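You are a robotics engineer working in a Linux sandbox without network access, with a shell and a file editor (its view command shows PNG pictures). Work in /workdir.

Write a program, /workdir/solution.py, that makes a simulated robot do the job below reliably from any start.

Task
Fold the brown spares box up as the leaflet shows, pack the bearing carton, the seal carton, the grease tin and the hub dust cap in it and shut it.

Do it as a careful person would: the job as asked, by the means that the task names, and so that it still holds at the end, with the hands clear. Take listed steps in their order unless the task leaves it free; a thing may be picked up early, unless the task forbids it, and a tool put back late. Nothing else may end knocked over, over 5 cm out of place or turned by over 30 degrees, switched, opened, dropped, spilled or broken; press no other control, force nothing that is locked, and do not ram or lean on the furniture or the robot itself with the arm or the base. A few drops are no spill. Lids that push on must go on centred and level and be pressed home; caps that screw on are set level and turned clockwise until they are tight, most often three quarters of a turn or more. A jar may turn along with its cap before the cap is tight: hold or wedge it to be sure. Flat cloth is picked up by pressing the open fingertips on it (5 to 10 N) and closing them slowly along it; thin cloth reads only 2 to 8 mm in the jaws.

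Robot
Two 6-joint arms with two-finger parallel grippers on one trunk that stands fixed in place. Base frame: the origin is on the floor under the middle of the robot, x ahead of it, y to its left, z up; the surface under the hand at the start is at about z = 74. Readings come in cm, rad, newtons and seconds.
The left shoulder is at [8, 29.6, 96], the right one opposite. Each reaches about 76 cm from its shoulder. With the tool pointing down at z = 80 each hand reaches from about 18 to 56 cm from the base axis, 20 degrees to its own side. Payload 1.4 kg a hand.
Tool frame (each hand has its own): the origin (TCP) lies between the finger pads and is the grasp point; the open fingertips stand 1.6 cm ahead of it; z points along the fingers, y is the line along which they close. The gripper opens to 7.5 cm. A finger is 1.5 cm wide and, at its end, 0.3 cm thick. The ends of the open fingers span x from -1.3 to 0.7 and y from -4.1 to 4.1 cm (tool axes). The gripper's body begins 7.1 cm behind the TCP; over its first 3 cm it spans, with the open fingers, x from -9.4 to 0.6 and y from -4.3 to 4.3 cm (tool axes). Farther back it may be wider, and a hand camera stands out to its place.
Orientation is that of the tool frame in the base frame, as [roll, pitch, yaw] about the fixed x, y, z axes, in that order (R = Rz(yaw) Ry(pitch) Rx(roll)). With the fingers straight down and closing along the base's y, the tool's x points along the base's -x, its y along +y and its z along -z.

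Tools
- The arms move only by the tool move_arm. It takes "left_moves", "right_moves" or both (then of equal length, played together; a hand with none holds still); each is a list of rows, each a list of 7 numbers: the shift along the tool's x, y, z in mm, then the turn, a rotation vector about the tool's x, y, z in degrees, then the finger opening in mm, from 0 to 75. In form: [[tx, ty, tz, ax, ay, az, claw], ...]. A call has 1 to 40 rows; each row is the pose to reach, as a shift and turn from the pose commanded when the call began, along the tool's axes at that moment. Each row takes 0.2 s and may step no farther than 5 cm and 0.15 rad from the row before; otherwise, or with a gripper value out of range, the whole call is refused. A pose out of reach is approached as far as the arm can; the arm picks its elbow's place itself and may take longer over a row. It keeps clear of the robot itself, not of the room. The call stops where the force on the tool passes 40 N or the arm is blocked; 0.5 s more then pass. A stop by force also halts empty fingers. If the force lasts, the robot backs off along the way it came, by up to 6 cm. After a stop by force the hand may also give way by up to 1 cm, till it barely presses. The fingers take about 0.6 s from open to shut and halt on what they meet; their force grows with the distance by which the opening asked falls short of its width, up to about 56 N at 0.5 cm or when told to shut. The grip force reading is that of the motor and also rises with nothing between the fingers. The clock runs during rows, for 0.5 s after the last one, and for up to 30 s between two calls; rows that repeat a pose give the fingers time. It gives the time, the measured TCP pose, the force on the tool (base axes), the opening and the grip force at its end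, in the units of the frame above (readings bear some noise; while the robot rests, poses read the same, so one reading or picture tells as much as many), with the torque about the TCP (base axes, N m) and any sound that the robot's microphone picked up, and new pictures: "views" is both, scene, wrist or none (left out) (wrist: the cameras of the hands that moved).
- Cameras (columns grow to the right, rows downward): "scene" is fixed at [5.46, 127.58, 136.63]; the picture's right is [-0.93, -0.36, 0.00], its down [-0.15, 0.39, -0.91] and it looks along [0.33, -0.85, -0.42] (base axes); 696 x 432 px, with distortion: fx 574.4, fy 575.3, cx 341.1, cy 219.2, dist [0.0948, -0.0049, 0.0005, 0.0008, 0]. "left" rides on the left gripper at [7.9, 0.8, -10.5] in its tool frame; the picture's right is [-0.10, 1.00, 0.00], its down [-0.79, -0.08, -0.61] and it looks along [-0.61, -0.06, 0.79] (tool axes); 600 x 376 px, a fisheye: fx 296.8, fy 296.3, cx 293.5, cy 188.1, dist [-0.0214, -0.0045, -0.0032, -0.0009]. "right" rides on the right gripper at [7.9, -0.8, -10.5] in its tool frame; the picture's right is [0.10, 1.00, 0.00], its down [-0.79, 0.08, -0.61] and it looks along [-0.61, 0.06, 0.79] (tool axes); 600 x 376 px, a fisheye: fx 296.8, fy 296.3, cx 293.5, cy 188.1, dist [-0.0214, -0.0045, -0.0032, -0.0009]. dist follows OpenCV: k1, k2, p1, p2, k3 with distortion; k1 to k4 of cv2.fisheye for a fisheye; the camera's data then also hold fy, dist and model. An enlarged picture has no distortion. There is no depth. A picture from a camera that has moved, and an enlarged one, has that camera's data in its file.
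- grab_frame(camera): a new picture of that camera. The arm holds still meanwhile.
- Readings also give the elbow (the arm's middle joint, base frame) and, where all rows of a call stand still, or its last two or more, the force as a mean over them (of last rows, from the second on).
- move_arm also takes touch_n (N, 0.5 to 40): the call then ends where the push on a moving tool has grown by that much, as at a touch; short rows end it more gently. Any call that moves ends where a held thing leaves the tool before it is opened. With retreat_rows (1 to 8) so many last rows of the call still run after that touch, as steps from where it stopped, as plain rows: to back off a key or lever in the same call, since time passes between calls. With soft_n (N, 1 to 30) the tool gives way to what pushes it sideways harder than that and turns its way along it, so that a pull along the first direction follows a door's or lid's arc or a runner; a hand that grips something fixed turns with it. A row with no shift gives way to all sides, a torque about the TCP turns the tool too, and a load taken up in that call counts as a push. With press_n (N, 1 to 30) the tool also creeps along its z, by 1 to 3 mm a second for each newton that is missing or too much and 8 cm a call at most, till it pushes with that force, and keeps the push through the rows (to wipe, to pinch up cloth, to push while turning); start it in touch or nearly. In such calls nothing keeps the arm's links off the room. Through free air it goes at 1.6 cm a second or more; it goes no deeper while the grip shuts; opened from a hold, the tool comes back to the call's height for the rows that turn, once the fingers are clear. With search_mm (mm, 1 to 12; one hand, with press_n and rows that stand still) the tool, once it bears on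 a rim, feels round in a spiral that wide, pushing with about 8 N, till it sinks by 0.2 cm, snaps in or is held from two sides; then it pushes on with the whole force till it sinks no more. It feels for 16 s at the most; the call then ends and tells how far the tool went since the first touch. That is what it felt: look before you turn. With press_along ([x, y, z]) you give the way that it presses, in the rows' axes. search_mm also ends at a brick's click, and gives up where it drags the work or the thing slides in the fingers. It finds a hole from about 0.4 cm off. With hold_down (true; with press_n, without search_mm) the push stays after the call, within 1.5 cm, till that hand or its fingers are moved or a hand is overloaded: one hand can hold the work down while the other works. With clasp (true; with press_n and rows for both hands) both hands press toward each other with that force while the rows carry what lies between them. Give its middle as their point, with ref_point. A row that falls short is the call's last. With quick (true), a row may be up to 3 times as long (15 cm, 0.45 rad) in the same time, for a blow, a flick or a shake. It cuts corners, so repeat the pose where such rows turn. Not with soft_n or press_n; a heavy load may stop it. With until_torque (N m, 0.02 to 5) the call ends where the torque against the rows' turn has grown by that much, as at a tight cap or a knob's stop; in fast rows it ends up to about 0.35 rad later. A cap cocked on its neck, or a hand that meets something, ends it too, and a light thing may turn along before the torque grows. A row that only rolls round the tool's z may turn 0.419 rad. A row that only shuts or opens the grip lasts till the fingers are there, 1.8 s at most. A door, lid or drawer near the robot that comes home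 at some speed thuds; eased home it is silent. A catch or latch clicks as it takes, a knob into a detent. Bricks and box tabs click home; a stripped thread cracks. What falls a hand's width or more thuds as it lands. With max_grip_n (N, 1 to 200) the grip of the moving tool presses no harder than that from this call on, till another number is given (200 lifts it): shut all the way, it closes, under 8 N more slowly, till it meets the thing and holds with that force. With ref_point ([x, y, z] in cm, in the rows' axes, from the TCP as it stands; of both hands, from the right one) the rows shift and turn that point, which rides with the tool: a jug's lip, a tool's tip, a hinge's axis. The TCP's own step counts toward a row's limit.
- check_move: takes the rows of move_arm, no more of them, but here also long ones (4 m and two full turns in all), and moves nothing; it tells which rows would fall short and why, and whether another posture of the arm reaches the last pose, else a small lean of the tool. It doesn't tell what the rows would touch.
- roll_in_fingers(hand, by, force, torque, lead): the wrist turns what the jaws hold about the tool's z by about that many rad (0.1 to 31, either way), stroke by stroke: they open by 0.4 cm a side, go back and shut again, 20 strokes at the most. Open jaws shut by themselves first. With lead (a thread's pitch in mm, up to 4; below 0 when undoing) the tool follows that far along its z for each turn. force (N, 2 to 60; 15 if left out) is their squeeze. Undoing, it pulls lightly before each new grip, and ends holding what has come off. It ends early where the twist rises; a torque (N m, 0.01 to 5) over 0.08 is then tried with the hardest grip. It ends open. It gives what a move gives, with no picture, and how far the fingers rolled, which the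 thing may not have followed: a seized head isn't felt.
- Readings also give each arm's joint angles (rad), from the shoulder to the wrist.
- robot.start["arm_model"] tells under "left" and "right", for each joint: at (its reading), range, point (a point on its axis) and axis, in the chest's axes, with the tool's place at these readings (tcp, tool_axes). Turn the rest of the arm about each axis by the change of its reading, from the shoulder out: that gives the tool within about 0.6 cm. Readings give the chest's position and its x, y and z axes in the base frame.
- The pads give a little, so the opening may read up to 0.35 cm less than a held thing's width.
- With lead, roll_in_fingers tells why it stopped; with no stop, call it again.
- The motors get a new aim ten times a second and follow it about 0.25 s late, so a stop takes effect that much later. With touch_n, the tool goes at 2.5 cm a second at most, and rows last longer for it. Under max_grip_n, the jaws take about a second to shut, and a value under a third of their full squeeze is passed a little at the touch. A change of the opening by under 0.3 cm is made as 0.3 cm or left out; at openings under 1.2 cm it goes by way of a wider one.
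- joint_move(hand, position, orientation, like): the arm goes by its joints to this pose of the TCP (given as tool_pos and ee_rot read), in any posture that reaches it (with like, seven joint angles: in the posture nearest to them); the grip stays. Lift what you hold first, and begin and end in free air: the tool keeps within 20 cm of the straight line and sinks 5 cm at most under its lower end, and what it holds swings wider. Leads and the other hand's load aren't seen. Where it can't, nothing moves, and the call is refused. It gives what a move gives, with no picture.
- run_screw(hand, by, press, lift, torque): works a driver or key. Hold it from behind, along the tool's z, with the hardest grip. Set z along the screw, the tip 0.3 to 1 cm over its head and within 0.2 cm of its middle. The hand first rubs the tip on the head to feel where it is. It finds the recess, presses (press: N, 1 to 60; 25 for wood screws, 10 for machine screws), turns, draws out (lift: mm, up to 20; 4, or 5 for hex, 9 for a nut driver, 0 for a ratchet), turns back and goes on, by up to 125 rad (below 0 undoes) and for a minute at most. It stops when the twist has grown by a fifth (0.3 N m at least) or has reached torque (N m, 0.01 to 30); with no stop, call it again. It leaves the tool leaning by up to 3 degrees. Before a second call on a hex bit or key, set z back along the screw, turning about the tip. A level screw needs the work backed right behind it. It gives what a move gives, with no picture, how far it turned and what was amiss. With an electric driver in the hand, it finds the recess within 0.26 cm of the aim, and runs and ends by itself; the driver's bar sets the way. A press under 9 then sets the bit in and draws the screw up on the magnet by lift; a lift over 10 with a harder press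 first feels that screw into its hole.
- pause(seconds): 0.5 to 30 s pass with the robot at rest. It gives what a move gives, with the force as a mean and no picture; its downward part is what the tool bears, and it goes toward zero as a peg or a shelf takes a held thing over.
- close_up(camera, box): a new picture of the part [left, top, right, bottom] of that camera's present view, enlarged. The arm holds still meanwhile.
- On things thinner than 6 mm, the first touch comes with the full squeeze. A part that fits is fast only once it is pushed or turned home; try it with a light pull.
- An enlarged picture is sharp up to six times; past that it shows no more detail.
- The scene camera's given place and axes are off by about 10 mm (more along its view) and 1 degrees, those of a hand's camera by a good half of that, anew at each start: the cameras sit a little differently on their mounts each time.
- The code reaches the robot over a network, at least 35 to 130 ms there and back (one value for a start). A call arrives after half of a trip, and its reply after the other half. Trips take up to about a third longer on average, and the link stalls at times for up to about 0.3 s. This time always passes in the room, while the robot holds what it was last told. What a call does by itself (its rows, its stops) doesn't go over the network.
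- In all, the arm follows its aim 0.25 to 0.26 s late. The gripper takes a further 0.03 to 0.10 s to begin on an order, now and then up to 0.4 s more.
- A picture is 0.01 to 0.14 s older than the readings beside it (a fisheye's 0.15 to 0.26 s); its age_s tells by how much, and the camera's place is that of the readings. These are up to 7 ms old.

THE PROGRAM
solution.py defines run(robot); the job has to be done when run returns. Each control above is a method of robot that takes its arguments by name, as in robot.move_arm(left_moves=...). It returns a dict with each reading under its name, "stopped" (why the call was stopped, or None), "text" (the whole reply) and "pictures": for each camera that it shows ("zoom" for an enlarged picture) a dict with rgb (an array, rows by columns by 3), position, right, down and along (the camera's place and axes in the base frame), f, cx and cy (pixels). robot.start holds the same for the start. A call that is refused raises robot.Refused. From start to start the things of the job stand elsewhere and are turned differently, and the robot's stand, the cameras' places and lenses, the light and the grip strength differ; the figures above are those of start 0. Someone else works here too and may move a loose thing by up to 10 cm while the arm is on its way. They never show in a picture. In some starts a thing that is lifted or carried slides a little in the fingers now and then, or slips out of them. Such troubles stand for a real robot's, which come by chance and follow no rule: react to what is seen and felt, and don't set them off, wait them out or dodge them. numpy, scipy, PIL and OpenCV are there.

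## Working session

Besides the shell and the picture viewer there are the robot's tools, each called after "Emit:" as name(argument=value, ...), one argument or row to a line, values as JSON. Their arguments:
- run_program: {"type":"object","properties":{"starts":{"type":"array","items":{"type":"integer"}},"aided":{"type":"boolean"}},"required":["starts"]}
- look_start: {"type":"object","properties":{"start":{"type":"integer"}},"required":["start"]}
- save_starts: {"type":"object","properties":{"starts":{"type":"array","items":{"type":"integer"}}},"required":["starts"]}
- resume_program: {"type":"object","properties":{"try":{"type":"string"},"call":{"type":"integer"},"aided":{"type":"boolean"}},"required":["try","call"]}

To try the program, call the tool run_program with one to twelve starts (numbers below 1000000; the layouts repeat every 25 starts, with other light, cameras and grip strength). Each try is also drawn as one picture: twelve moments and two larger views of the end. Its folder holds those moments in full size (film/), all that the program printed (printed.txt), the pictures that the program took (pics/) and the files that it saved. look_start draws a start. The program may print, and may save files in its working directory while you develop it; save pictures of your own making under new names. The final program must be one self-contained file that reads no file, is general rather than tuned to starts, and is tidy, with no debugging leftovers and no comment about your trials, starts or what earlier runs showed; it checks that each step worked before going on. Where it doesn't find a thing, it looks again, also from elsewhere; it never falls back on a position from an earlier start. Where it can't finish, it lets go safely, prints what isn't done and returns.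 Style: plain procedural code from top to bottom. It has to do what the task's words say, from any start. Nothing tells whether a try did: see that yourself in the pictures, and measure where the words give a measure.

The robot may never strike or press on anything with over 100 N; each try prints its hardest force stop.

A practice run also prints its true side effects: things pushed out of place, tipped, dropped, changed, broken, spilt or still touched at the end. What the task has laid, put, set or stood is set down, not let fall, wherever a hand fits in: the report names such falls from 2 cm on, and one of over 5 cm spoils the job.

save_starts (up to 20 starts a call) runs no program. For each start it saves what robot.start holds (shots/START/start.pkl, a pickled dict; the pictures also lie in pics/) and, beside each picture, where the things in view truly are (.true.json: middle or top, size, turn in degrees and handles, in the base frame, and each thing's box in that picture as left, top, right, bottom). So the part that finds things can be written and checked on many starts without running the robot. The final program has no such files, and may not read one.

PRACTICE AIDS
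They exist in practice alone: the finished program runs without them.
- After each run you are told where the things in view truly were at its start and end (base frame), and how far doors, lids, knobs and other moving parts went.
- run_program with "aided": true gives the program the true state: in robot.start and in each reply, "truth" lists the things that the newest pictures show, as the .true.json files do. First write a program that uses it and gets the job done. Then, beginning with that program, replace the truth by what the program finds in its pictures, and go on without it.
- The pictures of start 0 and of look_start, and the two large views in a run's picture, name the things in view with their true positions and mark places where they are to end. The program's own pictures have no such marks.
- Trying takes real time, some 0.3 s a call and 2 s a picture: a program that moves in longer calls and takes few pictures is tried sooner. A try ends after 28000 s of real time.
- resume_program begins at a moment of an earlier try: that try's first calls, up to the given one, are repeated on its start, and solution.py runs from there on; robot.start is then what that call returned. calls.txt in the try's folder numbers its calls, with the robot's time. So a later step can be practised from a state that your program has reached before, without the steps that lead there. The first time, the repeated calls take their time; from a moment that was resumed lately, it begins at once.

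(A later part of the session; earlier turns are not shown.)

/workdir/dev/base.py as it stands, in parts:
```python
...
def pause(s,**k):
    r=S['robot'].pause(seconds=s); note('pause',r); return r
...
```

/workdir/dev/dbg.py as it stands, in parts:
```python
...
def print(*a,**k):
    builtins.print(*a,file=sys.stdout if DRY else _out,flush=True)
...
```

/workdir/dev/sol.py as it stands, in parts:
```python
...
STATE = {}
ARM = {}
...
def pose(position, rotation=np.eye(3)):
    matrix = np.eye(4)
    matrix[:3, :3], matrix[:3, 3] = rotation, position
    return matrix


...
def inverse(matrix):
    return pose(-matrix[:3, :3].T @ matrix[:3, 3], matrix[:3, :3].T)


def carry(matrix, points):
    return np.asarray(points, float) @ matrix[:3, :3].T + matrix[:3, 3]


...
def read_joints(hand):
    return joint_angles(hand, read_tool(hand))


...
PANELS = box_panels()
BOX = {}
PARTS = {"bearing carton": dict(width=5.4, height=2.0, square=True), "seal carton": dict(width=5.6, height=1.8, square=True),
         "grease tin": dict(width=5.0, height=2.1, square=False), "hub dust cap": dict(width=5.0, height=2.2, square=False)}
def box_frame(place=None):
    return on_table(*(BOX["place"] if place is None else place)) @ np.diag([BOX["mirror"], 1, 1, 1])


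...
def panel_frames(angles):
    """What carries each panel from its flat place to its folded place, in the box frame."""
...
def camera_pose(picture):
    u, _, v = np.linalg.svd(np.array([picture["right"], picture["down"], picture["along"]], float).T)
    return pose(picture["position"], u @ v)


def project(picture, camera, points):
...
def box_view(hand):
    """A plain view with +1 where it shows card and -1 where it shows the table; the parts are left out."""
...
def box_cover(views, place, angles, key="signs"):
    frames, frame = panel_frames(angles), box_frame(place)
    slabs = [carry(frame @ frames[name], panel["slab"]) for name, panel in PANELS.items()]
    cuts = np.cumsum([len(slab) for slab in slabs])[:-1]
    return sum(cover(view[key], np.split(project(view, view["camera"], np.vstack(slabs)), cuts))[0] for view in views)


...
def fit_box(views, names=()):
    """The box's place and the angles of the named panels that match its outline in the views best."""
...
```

View /tmp/a.png

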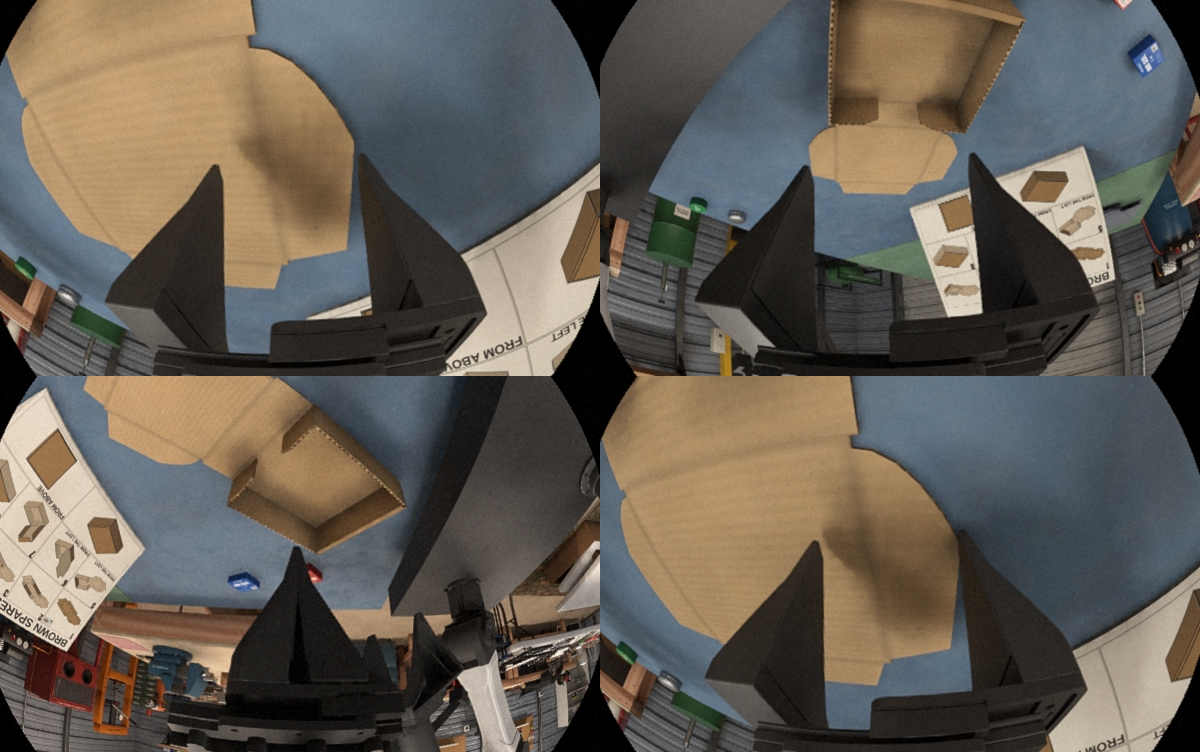

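Emit:
run_program(
  starts=[120520,812345,8020,305510],
  aided=true,
)

```text
start 120520: the program ran to its end; ended at 1019 s after 426 calls; force stops 0; side effects: none; picture: runs/084_start120520/film.png
truly, at the start (base frame, cm): brown spares box middle [50.2, 10.2, 74.1], turned -169.0 degrees; bearing carton middle [26.2, 35.9, 75.0], turned -70.0 degrees; brown spares box inside top [50.2, 10.0, 74.3], turned -169.0 degrees; seal carton middle [55.9, 52.3, 74.9], turned -156.0 degrees; grease tin middle [24.4, -17.2, 75.1], turned 16.0 degrees; hub dust cap middle [46.5, -36.7, 75.1], turned -132.0 degrees; brown spares box right front ear middle [36.8, 19.6, 74.1], turned to -0.0 degrees (shut 90.0, open 0.0); brown spares box right back ear middle [41.3, -3.5, 74.1], turned to 0.0 degrees (shut 90.0, open 0.0); brown spares box right lid wing middle [44.5, -14.8, 74.1], turned to 0.0 degrees (shut 90.0, open 0.0); brown spares box wall top middle [47.4, 24.7, 74.1], turned to -0.0 degrees (shut 90.0, open 0.0); brown spares box inner wall middle [46.8, 27.6, 74.1], turned to -0.0 degrees (shut 90.0, open 0.0); brown spares box front wall middle [47.9, 21.8, 74.1], turned to -0.0 degrees (shut 90.0, open 0.0); brown spares box right side middle [39.0, 8.0, 74.1], turned to 0.0 degrees (shut 90.0, open 0.0); brown spares box back wall middle [52.4, -1.4, 74.1], turned to -0.0 degrees (shut 90.0, open 0.0); brown spares box lid middle [54.5, -12.5, 74.1], turned to 0.0 degrees (shut 90.0, open 0.0); brown spares box left front ear middle [59.0, 23.8, 74.1], turned to -0.0 degrees (shut 90.0, open 0.0)
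truly, at the end (base frame, cm): brown spares box middle [32.5, 17.9, 74.1], turned -136.0 degrees; bearing carton middle [34.0, 45.2, 75.0], turned 31.0 degrees; brown spares box inside top [32.6, 17.8, 74.3], turned -136.0 degrees; seal carton middle [48.3, 49.2, 74.9], turned -155.0 degrees; grease tin middle [32.1, -44.3, 75.1], turned -73.0 degrees; hub dust cap middle [43.1, -42.5, 75.1], turned -141.0 degrees; brown spares box wall top middle [26.4, 24.3, 79.5], turned to 89.1 degrees (shut 90.0, open 0.0); brown spares box right back ear middle [34.3, 7.7, 76.8], turned to 94.0 degrees (shut 90.0, open 0.0); brown spares box inner wall middle [26.7, 24.0, 76.8], turned to 90.1 degrees (shut 90.0, open 0.0); brown spares box front wall middle [26.2, 24.5, 76.8], turned to 89.5 degrees (shut 90.0, open 0.0); brown spares box right side middle [26.2, 11.9, 76.8], turned to 89.2 degrees (shut 90.0, open 0.0); brown spares box right lid wing middle [42.8, -4.7, 76.2], turned to 91.8 degrees (shut 90.0, open 0.0); brown spares box left front ear middle [30.6, 28.3, 76.8], turned to 89.6 degrees (shut 90.0, open 0.0); brown spares box back wall middle [40.7, 9.3, 74.2], turned to 0.0 degrees (shut 90.0, open 0.0); brown spares box left back ear middle [42.7, 15.5, 76.8], turned to 91.0 degrees (shut 90.0, open 0.0); brown spares box left side middle [38.8, 23.9, 76.8], turned to 89.2 degrees (shut 90.0, open 0.0)
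truly, parts that move: brown spares box right front ear turns from 90 (shut) to 0 (open) degrees: -0 at the start, -34.5 to 152.5 on the way, 89.6 at the end; brown spares box right back ear turns from 90 (shut) to 0 (open) degrees: 0 at the start, -34.9 to 161.3 on the way, 94 at the end; brown spares box right lid wing turns from 90 (shut) to 0 (open) degrees: 0 at the start, 0 to 155.3 on the way, 91.8 at the end; brown spares box wall top turns from 90 (shut) to 0 (open) degrees: -0 at the start, -2.2 to 90 on the way, 89.1 at the end; brown spares box inner wall turns from 90 (shut) to 0 (open) degrees: -0 at the start, -0 to 128.2 on the way, 90.1 at the end; brown spares box front wall turns from 90 (shut) to 0 (open) degrees: -0 at the start, -0.4 to 90.6 on the way, 89.5 at the end; brown spares box right side turns from 90 (shut) to 0 (open) degrees: 0 at the start, 0 to 149.9 on the way, 89.2 at the end; brown spares box back wall turns from 90 (shut) to 0 (open) degrees: -0 at the start, -0.7 to 0.7 on the way, 0 at the end

start 812345: the program ran to its end; ended at 1024 s after 436 calls; force stops 1, the hardest at 40 N; side effects: kit box is still touched; picture: runs/084_start812345/film.png
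truly, at the start (base frame, cm): brown spares box middle [50.2, 10.2, 74.1], turned -169.0 degrees; bearing carton middle [26.2, 35.9, 75.0], turned -70.0 degrees; brown spares box inside top [50.2, 10.0, 74.3], turned -169.0 degrees; seal carton middle [55.9, 52.3, 74.9], turned -156.0 degrees; grease tin middle [24.4, -17.2, 75.1], turned 16.0 degrees; hub dust cap middle [46.5, -36.7, 75.1], turned -132.0 degrees; brown spares box right front ear middle [36.8, 19.6, 74.1], turned to -0.0 degrees (shut 90.0, open 0.0); brown spares box right back ear middle [41.3, -3.5, 74.1], turned to 0.0 degrees (shut 90.0, open 0.0); brown spares box right lid wing middle [44.5, -14.8, 74.1], turned to 0.0 degrees (shut 90.0, open 0.0); brown spares box inner wall middle [46.8, 27.6, 74.1], turned to -0.0 degrees (shut 90.0, open 0.0); brown spares box wall top middle [47.4, 24.7, 74.1], turned to -0.0 degrees (shut 90.0, open 0.0); brown spares box right side middle [39.0, 8.0, 74.1], turned to 0.0 degrees (shut 90.0, open 0.0); brown spares box front wall middle [47.9, 21.8, 74.1], turned to -0.0 degrees (shut 90.0, open 0.0); brown spares box back wall middle [52.4, -1.4, 74.1], turned to -0.0 degrees (shut 90.0, open 0.0); brown spares box lid middle [54.5, -12.5, 74.1], turned to 0.0 degrees (shut 90.0, open 0.0); brown spares box lid flap middle [56.6, -23.2, 74.1], turned to 0.0 degrees (shut 90.0, open 0.0)
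truly, at the end (base frame, cm): brown spares box middle [19.6, 36.0, 82.5], turned -128.0 degrees; bearing carton middle [33.8, 45.2, 75.0], turned 32.0 degrees; seal carton middle [48.3, 49.5, 74.9], turned -155.0 degrees; grease tin middle [32.0, -44.1, 75.1], turned -73.0 degrees; hub dust cap middle [43.0, -42.4, 75.1], turned -141.0 degrees; brown spares box wall top middle [18.7, 42.5, 90.5], turned to 87.4 degrees (shut 90.0, open 0.0); brown spares box inner wall middle [17.2, 42.2, 88.4], turned to 91.8 degrees (shut 90.0, open 0.0); brown spares box front wall middle [16.8, 42.7, 88.7], turned to 89.5 degrees (shut 90.0, open 0.0); brown spares box right side middle [16.7, 30.1, 88.7], turned to 89.2 degrees (shut 90.0, open 0.0); brown spares box left front ear middle [19.9, 46.3, 85.7], turned to 89.6 degrees (shut 90.0, open 0.0); brown spares box left side middle [26.1, 41.9, 80.3], turned to 91.3 degrees (shut 90.0, open 0.0); brown spares box right back ear middle [22.7, 25.8, 83.4], turned to 93.3 degrees (shut 90.0, open 0.0); brown spares box left back ear middle [28.9, 33.5, 77.7], turned to 91.0 degrees (shut 90.0, open 0.0); brown spares box back wall middle [26.4, 27.8, 78.5], turned to 36.0 degrees (shut 90.0, open 0.0); brown spares box right lid wing middle [31.2, 14.9, 84.5], turned to 61.8 degrees (shut 90.0, open 0.0); brown spares box lid middle [35.3, 20.7, 78.4], turned to -6.6 degrees (shut 90.0, open 0.0)
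truly, parts that move: brown spares box right front ear turns from 90 (shut) to 0 (open) degrees: -0 at the start, -37.4 to 152 on the way, 89.6 at the end; brown spares box right back ear turns from 90 (shut) to 0 (open) degrees: 0 at the start, -37.8 to 161.6 on the way, 93.3 at the end; brown spares box right lid wing turns from 90 (shut) to 0 (open) degrees: 0 at the start, 0 to 154.5 on the way, 61.8 at the end; brown spares box inner wall turns from 90 (shut) to 0 (open) degrees: -0 at the start, -0 to 130.2 on the way, 91.8 at the end; brown spares box wall top turns from 90 (shut) to 0 (open) degrees: -0 at the start, -2.2 to 89.5 on the way, 87.4 at the end; brown spares box right side turns from 90 (shut) to 0 (open) degrees: 0 at the start, 0 to 150.7 on the way, 89.2 at the end; brown spares box front wall turns from 90 (shut) to 0 (open) degrees: -0 at the start, -0.2 to 90.6 on the way, 89.5 at the end; brown spares box back wall turns from 90 (shut) to 0 (open) degrees: -0 at the start, -0.3 to 54.1 on the way, 36 at the end

start 8020: the program ran to its end; ended at 1036 s after 438 calls; force stops 0; side effects: none; picture: runs/084_start8020/film.png
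truly, at the start (base frame, cm): brown spares box middle [50.2, 10.1, 74.1], turned -169.0 degrees; bearing carton middle [26.2, 35.9, 75.0], turned -70.0 degrees; brown spares box inside top [50.2, 10.0, 74.3], turned -169.0 degrees; seal carton middle [55.9, 52.3, 74.9], turned -156.0 degrees; grease tin middle [24.4, -17.2, 75.1], turned 16.0 degrees; hub dust cap middle [46.5, -36.7, 75.1], turned -132.0 degrees; brown spares box right front ear middle [36.8, 19.5, 74.1], turned to -0.0 degrees (shut 90.0, open 0.0); brown spares box right back ear middle [41.3, -3.5, 74.1], turned to 0.0 degrees (shut 90.0, open 0.0); brown spares box wall top middle [47.4, 24.7, 74.1], turned to -0.0 degrees (shut 90.0, open 0.0); brown spares box inner wall middle [46.8, 27.6, 74.1], turned to -0.0 degrees (shut 90.0, open 0.0); brown spares box front wall middle [47.9, 21.8, 74.1], turned to -0.0 degrees (shut 90.0, open 0.0); brown spares box right side middle [39.1, 8.0, 74.1], turned to 0.0 degrees (shut 90.0, open 0.0); brown spares box right lid wing middle [44.5, -14.9, 74.1], turned to 0.0 degrees (shut 90.0, open 0.0); brown spares box back wall middle [52.4, -1.5, 74.1], turned to -0.0 degrees (shut 90.0, open 0.0); brown spares box left front ear middle [59.0, 23.8, 74.1], turned to -0.0 degrees (shut 90.0, open 0.0); brown spares box lid middle [54.5, -12.6, 74.1], turned to 0.0 degrees (shut 90.0, open 0.0)
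truly, at the end (base frame, cm): brown spares box middle [33.1, 17.4, 74.2], turned -135.0 degrees; bearing carton middle [33.7, 44.9, 75.0], turned 30.0 degrees; brown spares box inside top [33.3, 17.2, 74.3], turned -135.0 degrees; seal carton middle [48.1, 49.3, 74.9], turned -154.0 degrees; grease tin middle [31.9, -44.2, 75.1], turned -72.0 degrees; hub dust cap middle [43.2, -42.5, 75.1], turned -141.0 degrees; brown spares box wall top middle [26.8, 23.6, 79.5], turned to 88.8 degrees (shut 90.0, open 0.0); brown spares box inner wall middle [27.1, 23.3, 76.9], turned to 90.4 degrees (shut 90.0, open 0.0); brown spares box front wall middle [26.6, 23.8, 76.8], turned to 89.5 degrees (shut 90.0, open 0.0); brown spares box right back ear middle [35.2, 7.2, 76.8], turned to 94.3 degrees (shut 90.0, open 0.0); brown spares box right side middle [27.0, 11.2, 76.8], turned to 89.2 degrees (shut 90.0, open 0.0); brown spares box left front ear middle [30.9, 27.7, 76.8], turned to 89.6 degrees (shut 90.0, open 0.0); brown spares box right lid wing middle [44.1, -4.9, 76.2], turned to 92.0 degrees (shut 90.0, open 0.0); brown spares box left side middle [39.2, 23.5, 76.8], turned to 89.1 degrees (shut 90.0, open 0.0); brown spares box back wall middle [41.5, 9.0, 74.2], turned to -0.0 degrees (shut 90.0, open 0.0); brown spares box left back ear middle [43.4, 15.3, 76.8], turned to 90.9 degrees (shut 90.0, open 0.0)
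truly, parts that move: brown spares box right front ear turns from 90 (shut) to 0 (open) degrees: -0 at the start, -38.3 to 151.8 on the way, 89.6 at the end; brown spares box right back ear turns from 90 (shut) to 0 (open) degrees: 0 at the start, -38.7 to 161.6 on the way, 94.3 at the end; brown spares box wall top turns from 90 (shut) to 0 (open) degrees: -0 at the start, -2.1 to 89.9 on the way, 88.8 at the end; brown spares box inner wall turns from 90 (shut) to 0 (open) degrees: -0 at the start, -0 to 131.4 on the way, 90.4 at the end; brown spares box front wall turns from 90 (shut) to 0 (open) degrees: -0 at the start, -0.4 to 90.6 on the way, 89.5 at the end; brown spares box right side turns from 90 (shut) to 0 (open) degrees: 0 at the start, 0 to 150.8 on the way, 89.2 at the end; brown spares box right lid wing turns from 90 (shut) to 0 (open) degrees: 0 at the start, 0 to 155.7 on the way, 92 at the end; brown spares box back wall turns from 90 (shut) to 0 (open) degrees: -0 at the start, -0.7 to 0.5 on the way, -0 at the end

start 305510: the program ran to its end; ended at 973 s after 418 calls; force stops 0; side effects: none; picture: runs/084_start305510/film.png
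truly, at the start (base frame, cm): brown spares box middle [42.0, 8.5, 74.1], turned 19.0 degrees; bearing carton middle [31.8, 48.5, 75.0], turned 52.0 degrees; brown spares box inside top [41.9, 8.7, 74.3], turned 19.0 degrees; seal carton middle [52.9, 36.5, 74.9], turned 179.0 degrees; grease tin middle [66.2, -22.8, 75.1], turned 162.0 degrees; hub dust cap middle [46.9, -35.7, 75.1], turned -52.0 degrees; brown spares box lid flap middle [31.1, 40.7, 74.1], turned to 0.0 degrees (shut 90.0, open 0.0); brown spares box lid middle [34.6, 30.4, 74.1], turned to 0.0 degrees (shut 90.0, open 0.0); brown spares box right lid wing middle [44.2, 34.1, 74.1], turned to 0.0 degrees (shut 90.0, open 0.0); brown spares box left lid wing middle [24.7, 27.5, 74.1], turned to 0.0 degrees (shut 90.0, open 0.0); brown spares box back wall middle [38.2, 19.7, 74.1], turned to -0.0 degrees (shut 90.0, open 0.0); brown spares box right back ear middle [48.9, 23.3, 74.1], turned to 0.0 degrees (shut 90.0, open 0.0); brown spares box left front ear middle [35.1, -6.2, 74.1], turned to -0.0 degrees (shut 90.0, open 0.0)
truly, at the end (base frame, cm): brown spares box middle [30.7, -17.6, 74.2], turned -44.0 degrees; bearing carton middle [32.3, 53.1, 75.0], turned 42.0 degrees; brown spares box inside top [30.8, -17.5, 74.3], turned -44.0 degrees; seal carton middle [47.2, 49.4, 74.9], turned -156.0 degrees; grease tin middle [53.8, -31.3, 75.1], turned 153.0 degrees; hub dust cap middle [46.4, -38.4, 75.1], turned -55.0 degrees; brown spares box wall top middle [24.5, -23.9, 79.5], turned to 89.1 degrees (shut 90.0, open 0.0); brown spares box inner wall middle [24.8, -23.6, 76.8], turned to 90.2 degrees (shut 90.0, open 0.0); brown spares box front wall middle [24.3, -24.1, 76.8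], turned to 89.5 degrees (shut 90.0, open 0.0); brown spares box left back ear middle [32.6, -7.4, 76.8], turned to 94.1 degrees (shut 90.0, open 0.0); brown spares box left side middle [24.5, -11.5, 76.8], turned to 89.2 degrees (shut 90.0, open 0.0); brown spares box left lid wing middle [41.3, 4.9, 76.2], turned to 91.0 degrees (shut 90.0, open 0.0); brown spares box right side middle [36.8, -23.6, 76.8], turned to 90.9 degrees (shut 90.0, open 0.0); brown spares box back wall middle [39.0, -9.1, 74.2], turned to -0.0 degrees (shut 90.0, open 0.0); brown spares box right back ear middle [40.8, -15.4, 76.8], turned to 93.5 degrees (shut 90.0, open 0.0); brown spares box lid middle [46.9, -1.1, 74.1], turned to 0.0 degrees (shut 90.0, open 0.0)
truly, parts that move: brown spares box lid flap turns from 90 (shut) to 0 (open) degrees: 0 at the start, 0 to 0.4 on the way, 0.4 at the end; brown spares box lid turns from 90 (shut) to 0 (open) degrees: 0 at the start, -0.2 to 0.7 on the way, 0 at the end; brown spares box right lid wing turns from 90 (shut) to 0 (open) degrees: 0 at the start, 0 to 156.3 on the way, 92.2 at the end; brown spares box left lid wing turns from 90 (shut) to 0 (open) degrees: 0 at the start, 0 to 154.3 on the way, 91 at the end; brown spares box back wall turns from 90 (shut) to 0 (open) degrees: -0 at the start, -0.9 to 1.1 on the way, -0 at the end; brown spares box right back ear turns from 90 (shut) to 0 (open) degrees: 0 at the start, -44.6 to 159.5 on the way, 93.5 at the end; brown spares box left front ear turns from 90 (shut) to 0 (open) degrees: -0 at the start, -33.4 to 151.9 on the way, 89.6 at the end; brown spares box left back ear turns from 90 (shut) to 0 (open) degrees: 0 at the start, -33.8 to 161.4 on the way, 94.1 at the end
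```

```bash
cd /workdir && for s in 120520 812345 8020 305510; do echo "== $s"; grep -n -v "^    (" runs/084_start$s/out.txt | awk '/front wall/{f=1} f' | cut -c1-170 | tail -22; done; grep -h "Trying" runs/084_start*/out.txt | cut -c1-150
```

```text
== 120520
84:cut short: stopped in row 6 (left hand): the held thing left the tool; the commanded pose is now the measured one
85:  ~ 331 heard: click, click
89:[347] t826 the front wall: 40.1,5.2,166 err 0.2,0.0,-0.1 sh 0.98 F=91(90) inn=96(90)
90:  way near side left [0, 1] -15 4 4.1
91:  way far side left [0, 1] 30 0 6
92:    check left [ 0.2 -0.3 -0.2] gain 875
93:[357] t853 the far lid wing: 30.7,17.7,-134 err 0.1,0.1,-0.7 sh 0.98 fW=-0(1)
94:  way far lid wing left [0, 1] 14 -3.5 6
95:    check left [ 0.  -0.3  0.6] gain 392
97:cut short: stopped in row 9 (left hand): the held thing left the tool; the commanded pose is now the measured one
98:[377] t895 the far lid wing: 30.7,17.6,-134 err 0.1,0.1,-0.4 sh 0.98 fW=28(29)
99:  way far lid wing left [0, 1] 30 0 -1.5
100:    check left [-0.  -0.   0.3] gain 257
102:[392] t937 the far lid wing: 30.4,18.2,-134 err 0.0,0.1,0.3 sh 0.98 fW=95(92)
103:  way near lid wing left [0, 1] 8 -3.5 6
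104:    check left [-0. -0.  0.] gain 60
106:[411] t977 the near lid wing: 30.6,18.5,-135 err 0.2,0.1,-0.3 sh 0.98 nW=34(27)
107:  way near lid wing left [0, 1] 30 0 -1.9
108:    check left [-0.4  0.3 -0.4] gain 918
110:[426] t1019 the near lid wing: 31.1,18.3,-136 err 0.2,0.0,-0.6 sh 0.98 nW=92(92)
111:stopped at the back wall 426
112:calls 426 t 1019 cpu 60
== 812345
90:    check left [ 0.2 -0.2 -0.8] gain 1036
91:[354] t838 the far lid wing: 30.8,17.7,-134 err 0.2,-0.0,-0.2 sh 0.98 fW=0(nan)
92:  way far lid wing left [0, 1] 14 -3.5 6
93:    check left [ 0.1 -0.3  0.6] gain 402
95:[372] t877 the far lid wing: 30.8,18.0,-134 err 0.1,0.1,-0.1 sh 0.98 fW=27(29)
96:  way far lid wing left [0, 1] 30 0 -1.5
97:    check left [ 0.2 -0.1 -0.2] gain 239
99:[387] t919 the far lid wing: 31.5,18.4,-135 err 0.0,-0.0,0.5 sh 0.97 fW=95(92)
100:  way near lid wing left [0, 1] 14 -3.5 6
101:    check left [-0.1  0.   0.3] gain 238
103:[405] t956 the near lid wing: 31.6,18.7,-135 err 0.2,0.1,-0.1 sh 0.98 nW=20(27)
104:  way near lid wing left [0, 1] 15 -3.5 -1.9
105:    check left [-0.1  0.1  0. ] gain 84
107:cut short: stopped in row 2 (left hand): the force on the tool passed its limit at 40 N (the readings are from after the stop); the commanded pose is now the measured
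108:Trying again: a move was cut short: stopped in row 2 (left hand): the force on the tool passed its limit at 40 N (the readings are from after the stop); the commanded
109:the left hand is at the end of its reach
110:the left hand is at the end of its reach
111:[421] t996 the near lid wing: 22.4,44.4,-149 err 7.5,9.3,-8.6 sh 0.17 B=0(53) nW=58(43)
112:[425] t1003 the near lid wing: 38.8,20.0,-103 err 26.5,-15.8,40.2 sh 0.05 B=0(47) nW=56(29)
113:[429] t1009 the near lid wing: 38.4,26.5,-171 err 23.5,-9.9,-39.7 sh -0.06 B=0(54) nW=82(62)
114:Not done: folding the box, packing the parts, shutting the box, because the box was not found.
116:calls 436 t 1024 cpu 62
== 8020
86:    check left [-0.  -0.2  0.2] gain 393
87:cut short: stopped in row 1 (left hand): the held thing left the tool; the commanded pose is now the measured one
89:  ~ 346 heard: click, click
93:[362] t850 the front wall: 40.3,5.3,165 err 0.2,-0.0,-0.4 sh 0.98 F=91(90) inn=96(90)
94:  way near side left [0, 1] -15 4 4.0
95:  way far side left [0, 1] 30 0 6
96:    check left [ 0.1 -0.3 -0.2] gain 853
97:[372] t876 the far lid wing: 31.1,17.7,-134 err 0.2,-0.1,-0.0 sh 0.98 fW=0(1)
98:  way far lid wing left [0, 1] 14 -3.5 6
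99:    check left [ 0.  -0.3  0.6] gain 547
101:[390] t915 the far lid wing: 31.0,18.0,-134 err 0.1,0.1,0.5 sh 0.98 fW=30(28)
102:  way far lid wing left [0, 1] 30 0 -1.5
103:    check left [-0.1  0.1 -0.2] gain 36
105:[405] t957 the far lid wing: 31.7,18.0,-133 err 0.1,-0.1,0.1 sh 0.98 fW=94(93)
106:  way near lid wing left [0, 1] 14 -3.5 6
107:    check left [-0.1 -0.   0.3] gain 151
109:[423] t995 the near lid wing: 31.7,18.0,-134 err 0.1,-0.0,-0.5 sh 0.98 nW=35(27)
110:  way near lid wing left [0, 1] 30 0 -1.8
111:    check left [-0.6  0.   0.3] gain 1070
113:[438] t1036 the near lid wing: 31.8,17.8,-134 err 0.2,-0.1,0.2 sh 0.98 nW=92(92)
114:stopped at the back wall 438
115:calls 438 t 1036 cpu 62
== 305510
78:cut short: stopped in row 1 (right hand): the held thing left the tool; the commanded pose is now the measured one
80:  ~ 324 heard: click, click
84:[340] t785 the front wall: 40.1,-5.4,14 err 0.0,0.1,0.8 sh 0.98 F=90(90) inn=96(90)
85:  way near side right [0, 1] -15 4 4.0
86:  way far side right [0, 1] 30 0 6
87:    check right [0.1 0.  0.1] gain 251
88:[350] t812 the far lid wing: 29.9,-17.8,-45 err 0.2,-0.1,0.2 sh 0.98 fW=0(1)
89:  way far lid wing right [0, 1] 14 -3.5 6
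90:    check right [0. 0. 0.] gain 0
92:cut short: stopped in row 9 (right hand): the held thing left the tool; the commanded pose is now the measured one
93:[370] t853 the far lid wing: 30.0,-17.9,-46 err 0.2,-0.1,0.1 sh 0.98 fW=26(29)
94:  way far lid wing right [0, 1] 30 0 -1.5
95:    check right [0.2 0.2 0. ] gain 73
97:[385] t894 the far lid wing: 30.2,-17.6,-46 err 0.1,-0.1,0.2 sh 0.98 fW=93(92)
98:  way near lid wing right [0, 1] 14 -3.5 6
99:    check right [0.1 0.1 0.1] gain 157
101:[403] t932 the near lid wing: 30.3,-17.3,-46 err 0.3,-0.1,0.4 sh 0.98 nW=18(28)
102:  way near lid wing right [0, 1] 15 -3.5 -1.3
103:    check right [-0.1 -0.1  0. ] gain 55
105:[418] t973 the near lid wing: 29.7,-18.0,-45 err 0.0,-0.2,-0.2 sh 0.98 nW=92(91)
106:stopped at the back wall 418
107:calls 418 t 973 cpu 59
Trying again: a move was cut short: stopped in row 2 (left hand): the force on the tool passed its limit at 40 N (the readings are from after the stop
```

```bash
cd /workdir && dev/L 084_start812345 406 420 | cut -c1-200; echo; dev/L 084_start120520 413 422 | cut -c1-200; echo; grep -h "^    (" runs/084_start812345/out.txt | tail -3 | cut -c1-200; grep -n "way far side\|way near side" runs/084_start*/out.txt | cut -c1-100 | head -14; for r in 081_start8020 083_start812345 083_start305510; do cat runs/$r/printed.txt | cut -c1-100 | head -3; done
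```

```text
406 t961 r 16 tip 42.4 37.7 24.0 aim 42.5 37.7 24.0 rot 0 0 0 F -4 5 4 o 0.0 q -0.37 0.04 1.72 1.37 1.57 0.08 
407 t966 l 19 tip 12.2 20.6 6.3 aim 12.0 20.7 6.2 rot 0 -0 -0 F -3 -8 0 o 3.1 q 1.00 0.83 1.32 0.70 1.97 0.13 
409 t968 l 7 tip 11.1 21.2 1.0 aim 11.1 21.3 0.9 rot -0 0 0 F -2 -10 2 o 3.1 q 0.97 0.94 1.33 0.57 1.96 0.10 
410 t970 l 4 tip 11.0 21.5 1.3 aim 11.1 21.3 0.9 rot -0 1 -1 F 2 -0 7 o 1.38 q 0.97 0.94 1.32 0.58 1.97 0.08 
411 t972 l 8 tip 9.6 21.6 2.9 aim 9.1 21.3 2.5 rot 1 0 -0 F 5 8 5 o 0.22 q 0.94 0.89 1.35 0.57 1.96 0.06 
412 t977 l 21 tip 4.5 23.2 3.6 aim 5.9 21.3 1.3 rot 4 3 2 F 9 -13 17 o 0.29 q 0.37 1.48 0.49 1.24 0.45 -0.36 
413 t983 l 28 tip 4.7 21.6 0.5 aim 5.9 21.3 1.3 rot -2 2 2 F 11 -5 20 o 0.26 q 0.36 1.54 0.50 1.24 0.48 -0.33 
415 t984 l 2 tip 4.8 22.0 1.3 aim 5.9 21.3 1.3 rot -2 1 3 F -6 10 -1 o 0.22 q 0.37 1.53 0.50 1.24 0.47 -0.32 stopped in row 2 (left hand): the force on the tool passed i
416 t985 l 0 tip 4.7 22.1 1.6 aim 4.9 21.9 1.1 rot 1 0 0 F 5 -7 2 o 0.22 q 0.37 1.51 0.52 1.23 0.46 -0.32 
417 t991 l 27 tip 5.4 -5.9 24.4 aim 5.4 -6.9 24.0 rot 2 0 1 F -1 3 3 o 0.19 q 0.56 -0.49 2.11 1.04 1.58 0.10 
418 t992 r 0 tip 42.6 37.6 24.0 aim 42.5 37.7 24.0 rot -0 -0 -0 F -0 1 0 o 0.0 q -0.37 0.04 1.73 1.37 1.57 0.08 
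419 t996 r 18 tip 12.3 14.2 25.2 aim 12.2 14.3 25.3 rot 0 -0 0 F 10 1 -4 o 0.0 q 0.77 0.37 1.27 1.19 1.35 -0.52 

413 t987 l 18 tip 11.6 23.5 6.4 aim 11.6 23.6 6.3 rot -0 -0 -0 F -2 -8 3 o 2.78 q 1.01 0.69 1.62 0.25 1.99 0.02 
415 t989 l 7 tip 10.7 24.5 1.4 aim 10.8 24.8 1.3 rot -0 -0 0 F 0 -8 3 o 2.78 q 0.98 0.83 1.60 0.12 1.97 -0.00 
416 t991 l 3 tip 10.6 25.1 1.8 aim 10.8 24.8 1.3 rot 0 1 -0 F -0 -4 7 o 1.17 q 0.98 0.83 1.59 0.12 1.99 -0.01 
417 t993 l 8 tip 9.4 25.2 3.0 aim 9.1 24.8 2.5 rot 1 1 -0 F 4 5 4 o 0.23 q 0.95 0.80 1.61 0.12 1.97 -0.04 
418 t998 l 21 tip 5.1 25.1 1.4 aim 5.9 24.8 1.3 rot 0 1 1 F 2 -6 9 o 0.21 q 0.38 1.17 1.33 0.12 0.42 0.25 
419 t1004 l 28 tip 4.8 25.0 0.7 aim 5.9 24.8 1.3 rot -0 1 2 F 2 3 18 o 0.23 q 0.37 1.18 1.32 0.12 0.43 0.24 
421 t1005 l 2 tip 4.9 25.1 1.3 aim 5.9 24.8 1.3 rot 0 0 1 F 0 -3 8 o 0.21 q 0.38 1.17 1.33 0.11 0.42 0.26 
422 t1010 l 17 tip 7.2 23.0 5.9 aim 7.2 22.8 6.1 rot 0 0 -0 F 0 8 -2 o 3.52 q 0.68 0.63 1.71 0.18 1.37 0.01 

    (399) pinched: box 33.1,18.2,-136 inn=91 fW=92 nW=59 | l tip(7.9 21.1 0.0) F(-0 0 -11) o4.0
    (414) hard: box 32.0,18.8,-136 inn=91 fW=92 nW=154 | l tip(4.7 21.6 0.5) F(-5 -2 -15) o0.26
    (436) end: box 19.6,36.0,-128 tilt 42 nBe=93 top=87 inn=92 B=36 lid=-7 nW=62 |
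runs/084_start120520/out.txt:41:  way near side right [0, -1] 8 0 6
runs/084_start120520/out.txt:45:  way near side right [0, -1] 15 0 3.2
runs/084_start120520/out.txt:49:  way far side right [0, -1] 0 -4 6
runs/084_start120520/out.txt:54:  way far side right [0, -1] 15 -4 3.5
runs/084_start120520/out.txt:58:  way near side left [0, 1] 0 0 6
runs/084_start120520/out.txt:59:  way far side right [0, -1] 15 -4 6
runs/084_start120520/out.txt:90:  way near side left [0, 1] -15 4 4.1
runs/084_start120520/out.txt:91:  way far side left [0, 1] 30 0 6
runs/084_start305510/out.txt:38:  way near side left [0, -1] 0 -4 5.6
runs/084_start305510/out.txt:42:  way near side left [0, -1] 15 4 4.7
runs/084_start305510/out.txt:46:  way far side left [0, -1] 0 -4 6
runs/084_start305510/out.txt:50:  way far side left [0, -1] 15 0 3.6
runs/084_start305510/out.txt:54:  way near side left [0, -1] 0 0 6
runs/084_start305510/out.txt:55:  way far side left [0, -1] 15 -4 6
Trying again: a move was cut short: out of reach.
The box is folded, packed and shut.
Trying again: a move was cut short: stopped in row 1 (left hand): the force on the tool passed its l
the left hand is at the end of its reach
the left hand is at the end of its reach
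Trying again: a move was cut short: stopped in row 1 (left hand): the force on the tool passed its l
The box is folded, packed and shut.
```

```bash
cd /workdir && cat runs/083_start120520/pics/441_left.json | head -c 900; echo; cat > /tmp/rep.py <<'E'
import sys,pickle,json,glob,cv2,numpy as np
sys.path.insert(0,'/workdir/dev')
import sol; from sol import *
d=pickle.load(open('/workdir/runs/084_start120520/marks.pkl','rb')); print(sorted(d['marks']))
m=d['marks'][357]; ARM.update(m['ARM']); BOX.update(m['BOX']); STATE.update(m['STATE']); PARTS.update(m['PARTS'])
class R: start=dict(pictures=d['pictures'])
STATE['robot']=R
P='/workdir/runs/083_start120520/pics/'
log=pickle.load(open('/workdir/runs/084_start120520/log.pkl','rb'))
def load(f,hand,op):
    j=json.load(open(P+f+'.json')); pic=dict(d['pictures'][hand]); pic.update({k:j[k] for k in ('position','right','down','along')})
    pic['rgb']=cv2.imread(P+f+'.png')[...,::-1]
    st=log['start']; T0=pose(st[hand+'_tool_pos'],Rotation.from_euler('xyz',st[hand+'_ee_rot']).as_matrix())
    mount=inverse(T0)@camera_pose(d['pictures'][hand]); T=camera_pose(pic)@inverse(mount)
    STATE['reading']=dict(STATE['reading'],**{hand+'_tool_pos':T[:3,3],hand+'_ee_rot':Rotation.from_matrix(T[:3,:3]).as_euler('xyz'),hand+'_opening':op})
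    ARM[hand]['command']=T
    sol.call=lambda *a,**k:dict(pictures={hand:pic})
    print(f,'q',read_joints(hand).round(2))
    return box_view(hand)
v=[load('445_left','left',7.3),load('446_right','right',0)]
BOX['place'],a=fit_box(v,('far lid wing',)); print(BOX['place'],a['far lid wing'])
for f in ('441_left','491_left'):
    v=load(f,'left',6.4); place,angles=fit_box([v]); print(place,place-BOX['place'],box_cover([v],place,angles)-box_cover([v],BOX['place'],angles))
im=v['rgb'][...,::-1].copy(); s=(127+127*v['signs']).astype(np.uint8); s=cv2.cvtColor(s,cv2.COLOR_GRAY2BGR)
for pl,c in ((BOX['place'],(0,255,0)),(place,(0,0,255))):
    fr=panel_frames(angles)
    for n,p in PANELS.items():
        for I in (im,s): cv2.polylines(I,[np.clip(project(v,v['camera'],carry(box_frame(pl)@fr[n],p['corners'])),-3000,3000).astype(np.int32)],True,c,1)
cv2.imwrite('/tmp/a.png',np.hstack([im,s]))
E
python3 /tmp/rep.py; dev/L 084_start120520 358 362 | cut -c1-200
```

```text
{"position": [48.53, 16.19, 87.77], "right": [0.7591, 0.6505, -0.0248], "down": [0.4007, -0.4369, 0.8054], "along": [0.513, -0.6213, -0.5923], "f": 296.8, "cx": 293.5, "cy": 188.1, "fy": 296.3, "dist": [-0.0214, -0.0045, -0.0032, -0.0009], "model": "fisheye", "age_s": 0.207}
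[46, 64, 79, 94, 110, 133, 143, 153, 172, 187, 207, 222, 232, 251, 279, 295, 315, 347, 357, 377, 392, 411, 426]
445_left q [ 0.65 -0.61  2.26  0.98  1.63  0.12]
446_right q [ 0.81  0.37  1.3   1.15  1.36 -0.49]
[  30.32353682   17.66448395 -134.        ] -0.5
441_left q [ 0.4   1.25  0.56  1.09  1.43 -0.34]
[  33.13661387   15.82641813 -133.35      ] [ 2.81307706 -1.83806583  0.65      ] 7917.700202435255
491_left q [ 0.4   1.3   0.53  1.13  1.43 -0.34]
[  32.88759198   16.25286397 -134.15      ] [ 2.56405516 -1.41161998 -0.15      ] 6980.129400855745
358 t858 r 17 tip 42.0 36.7 24.0 aim 42.0 36.7 24.0 rot 0 0 0 F -3 5 2 o 0.0 q -0.37 0.06 1.70 1.38 1.58 0.09 
359 t863 l 22 tip -10.5 22.0 5.5 aim -10.2 21.8 5.3 rot 1 0 -0 F 6 -12 -1 o 6.51 q 0.38 1.06 0.88 0.90 1.38 -0.36 
361 t865 l 3 tip -10.3 21.5 1.0 aim -10.2 21.8 1.0 rot -1 -0 -0 F 0 1 3 o 6.51 q 0.38 1.12 0.94 0.81 1.38 -0.36 
362 t867 l 10 tip -10.1 21.3 -0.4 aim -10.3 21.8 0.3 rot -1 1 -0 F -2 7 19 o 6.49 q 0.40 1.11 1.02 0.73 1.43 -0.35 
```

View /tmp/a.png

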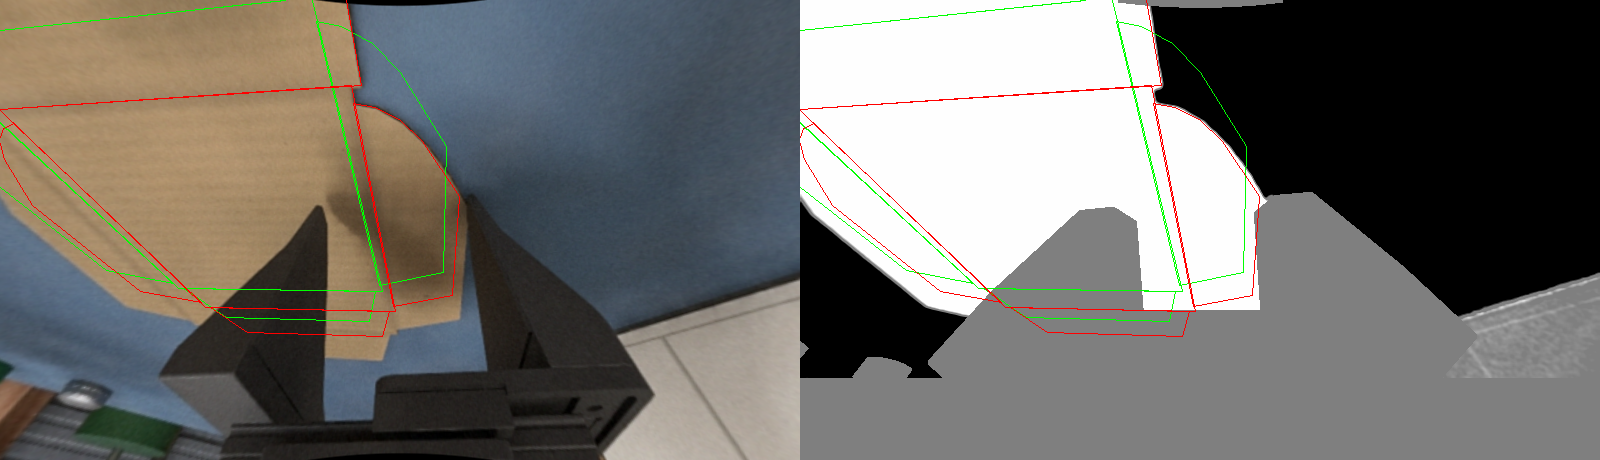

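```bash
cd /workdir && cat > solution.py <<'E'
import numpy as np
def run(robot):
    s=robot.start
    print({k:s[k] for k in ('time_s','left_tool_pos','left_ee_rot','left_joint angles','left_elbow')})
    print(s['text'][:300])
    r=robot.pause(seconds=2); print({k:r[k] for k in ('time_s','left_tool_pos','left_ee_rot','left_joint angles','left_elbow','left_wrist_force')})
    robot.grab_frame(camera='scene'); robot.grab_frame(camera='left')
E
python3 - <<'E'
import pickle,json,glob
s=pickle.load(open('/workdir/shots/0/start.pkl','rb'))
print([ (j['at'],j['range']) for j in s['arm_model']['left']['joints']] if 'joints' in s['arm_model']['left'] else str(s['arm_model']['left'])[:900])
for f in ('405_left','416_left','424_left','433_left','441_left','449_left','491_left'):
    j=json.load(open(f'/workdir/runs/083_start120520/pics/{f}.json')); print(f,j['position'],j['along'],j['age_s'])
log=pickle.load(open('/workdir/runs/084_start120520/log.pkl','rb'))
for e in log['log']:
    if e['n']==360: p=e['r']['pictures']['left']; print('084',p['position'],p['along'])
E
```

```text
{'at': [0.18291, 0.10542, 0.0, 1.83452, 1.20026, 1.56957, 0.1775], 'range': [[-2.58309, 3.01942], [-1.53589, 2.05949], [0.0, 0.0], [0.03491, 3.05433], [-1.53589, 1.53589], [0.03491, 3.10669], [-2.05949, 2.05949]], 'point': [[6.0, 30.0, -4.09], [7.97, 29.63, 0.0], [7.97, 29.63, 0.0], [10.7, 29.13, 26.25], [35.3, 24.58, 23.01], [39.19, 23.86, 15.62], [35.31, 24.58, 12.08]], 'axis': [[0.0, 0.0, -1.0], [0.1818, 0.9833, 0.0], [0.0, 0.0, 0.0], [0.1818, 0.9833, 0.0], [0.1818, 0.9833, 0.0], [0.9833, -0.1818, 0.0015], [-0.0013, 0.0015, 1.0]], 'slides': [False, False, False, False, False, False, False], 'tcp': [30.93, 24.58, -1.02], 'tool_axes': [[-1.0, 0.0053, -0.0013], [0.0053, 1.0, -0.0015], [0.0013, -0.0015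, -1.0]]}
405_left [33.54, 30.5, 94.16] [0.4113, -0.541, -0.7336] 0.215
416_left [47.71, 16.8, 89.64] [0.4792, -0.6177, -0.6235] 0.219
424_left [48.56, 16.27, 87.78] [0.5149, -0.6208, -0.5912] 0.226
433_left [48.58, 16.25, 87.8] [0.5173, -0.6188, -0.5911] 0.223
441_left [48.53, 16.19, 87.77] [0.513, -0.6213, -0.5923] 0.207
449_left [48.58, 16.22, 87.79] [0.5104, -0.6223, -0.5936] 0.228
491_left [48.13, 16.45, 86.51] [0.4822, -0.6096, -0.6292] 0.227
084 [47.79 17.56 88.76] [ 0.5368 -0.6577 -0.5285]
```

Emit:
resume_program(
  try="083_start120520",
  call=362,
  aided=true,
)

```text
start 120520: the program ran to its end; ended at 919 s after 3 calls; force stops 0; side effects: none; picture: runs/085_start120520/film.png
truly, at the start (base frame, cm): brown spares box middle [50.2, 10.2, 74.1], turned -169.0 degrees; bearing carton middle [26.2, 35.9, 75.0], turned -70.0 degrees; brown spares box inside top [50.2, 10.0, 74.3], turned -169.0 degrees; seal carton middle [55.9, 52.3, 74.9], turned -156.0 degrees; grease tin middle [24.4, -17.2, 75.1], turned 16.0 degrees; hub dust cap middle [46.5, -36.7, 75.1], turned -132.0 degrees; brown spares box right front ear middle [36.8, 19.6, 74.1], turned to -0.0 degrees (shut 90.0, open 0.0); brown spares box right back ear middle [41.3, -3.5, 74.1], turned to 0.0 degrees (shut 90.0, open 0.0); brown spares box right lid wing middle [44.5, -14.8, 74.1], turned to 0.0 degrees (shut 90.0, open 0.0); brown spares box wall top middle [47.4, 24.7, 74.1], turned to -0.0 degrees (shut 90.0, open 0.0); brown spares box inner wall middle [46.8, 27.6, 74.1], turned to -0.0 degrees (shut 90.0, open 0.0); brown spares box front wall middle [47.9, 21.8, 74.1], turned to -0.0 degrees (shut 90.0, open 0.0); brown spares box right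 side middle [39.0, 8.0, 74.1], turned to 0.0 degrees (shut 90.0, open 0.0); brown spares box back wall middle [52.4, -1.4, 74.1], turned to -0.0 degrees (shut 90.0, open 0.0); brown spares box lid middle [54.5, -12.5, 74.1], turned to 0.0 degrees (shut 90.0, open 0.0); brown spares box left front ear middle [59.0, 23.8, 74.1], turned to -0.0 degrees (shut 90.0, open 0.0)
truly, at the end (base frame, cm): brown spares box middle [31.8, 17.3, 74.2], turned -135.0 degrees; bearing carton middle [33.9, 45.2, 75.0], turned 30.0 degrees; brown spares box inside top [31.9, 17.2, 74.3], turned -135.0 degrees; seal carton middle [48.8, 49.3, 74.9], turned -155.0 degrees; grease tin middle [31.9, -44.2, 75.1], turned -63.0 degrees; hub dust cap middle [42.8, -42.6, 75.1], turned -141.0 degrees; brown spares box left lid wing middle [55.7, 8.0, 74.2], turned to 1.4 degrees (shut 90.0, open 0.0); brown spares box lid middle [48.2, 1.0, 74.1], turned to 0.2 degrees (shut 90.0, open 0.0); brown spares box left back ear middle [42.1, 15.2, 76.9], turned to 91.1 degrees (shut 90.0, open 0.0); brown spares box back wall middle [40.2, 9.0, 74.2], turned to -0.2 degrees (shut 90.0, open 0.0); brown spares box lid flap middle [55.9, -6.6, 74.2], turned to 0.2 degrees (shut 90.0, open 0.0); brown spares box right back ear middle [33.9, 7.1, 76.9], turned to 94.1 degrees (shut 90.0, open 0.0); brown spares box left side middle [37.9, 23.5, 76.8], turned to 89.2 degrees (shut 90.0, open 0.0); brown spares box right lid wing middle [41.2, -6.5, 74.2], turned to 0.3 degrees (shut 90.0, open 0.0); box leaflet middle [78.7, 14.1, 87.3], turned -90.0 degrees; brown spares box right side middle [25.7, 11.1, 76.8], turned to 89.2 degrees (shut 90.0, open 0.0)
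truly, parts that move: brown spares box right front ear turns from 90 (shut) to 0 (open) degrees: -0 at the start, -34.2 to 152.4 on the way, 89.6 at the end; brown spares box right back ear turns from 90 (shut) to 0 (open) degrees: 0 at the start, -34.6 to 161.3 on the way, 94.1 at the end; brown spares box right lid wing turns from 90 (shut) to 0 (open) degrees: 0 at the start, 0 to 0.3 on the way, 0.3 at the end; brown spares box wall top turns from 90 (shut) to 0 (open) degrees: -0 at the start, -2.1 to 89.3 on the way, 88.3 at the end; brown spares box inner wall turns from 90 (shut) to 0 (open) degrees: -0 at the start, -0 to 127.8 on the way, 91 at the end; brown spares box front wall turns from 90 (shut) to 0 (open) degrees: -0 at the start, -0.2 to 90.6 on the way, 89.5 at the end; brown spares box right side turns from 90 (shut) to 0 (open) degrees: 0 at the start, 0 to 149.8 on the way, 89.2 at the end; brown spares box back wall turns from 90 (shut) to 0 (open) degrees: -0 at the start, -0.6 to 0.7 on the way, -0.2 at the end
{'time_s': 916.6, 'left_tool_pos': [54.01, 8.73, 81.32], 'left_ee_rot': [-3.061, 0.231, 2.389], 'left_joint angles': [0.396, 1.229, 0.0, 0.55, 1.176, 1.415, -0.351], 'left_elbow': [30.79, 19.59, 104.91]}
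time_s: 916.6
left_tool_pos: [54.01, 8.73, 81.32]
left_ee_rot: [-3.061, 0.231, 2.389]
left_wrist_force: [-13.3, 5.3, 1.0]
left_mean force: [-12.69, 4.29, -0.3]
left_torque: [0.09, -0.1, 0.11]
left_opening: 6.51
left_finger_force: 0.1
left_joint angles: [0.396, 1.229, 0.0, 0.55, 1.176, 1.415, -0.351]
{'time_s': 919.2, 'left_tool_pos': [54.2, 8.69, 81.48], 'left_ee_rot': [-3.063, 0.237, 2.388], 'left_joint angles': [0.396, 1.229, 0.0, 0.541, 1.176, 1.415, -0.351], 'left_elbow': [30.79, 19.59, 104.91], 'left_wrist_force': [-11.3, 4.4, -0.2]}
```

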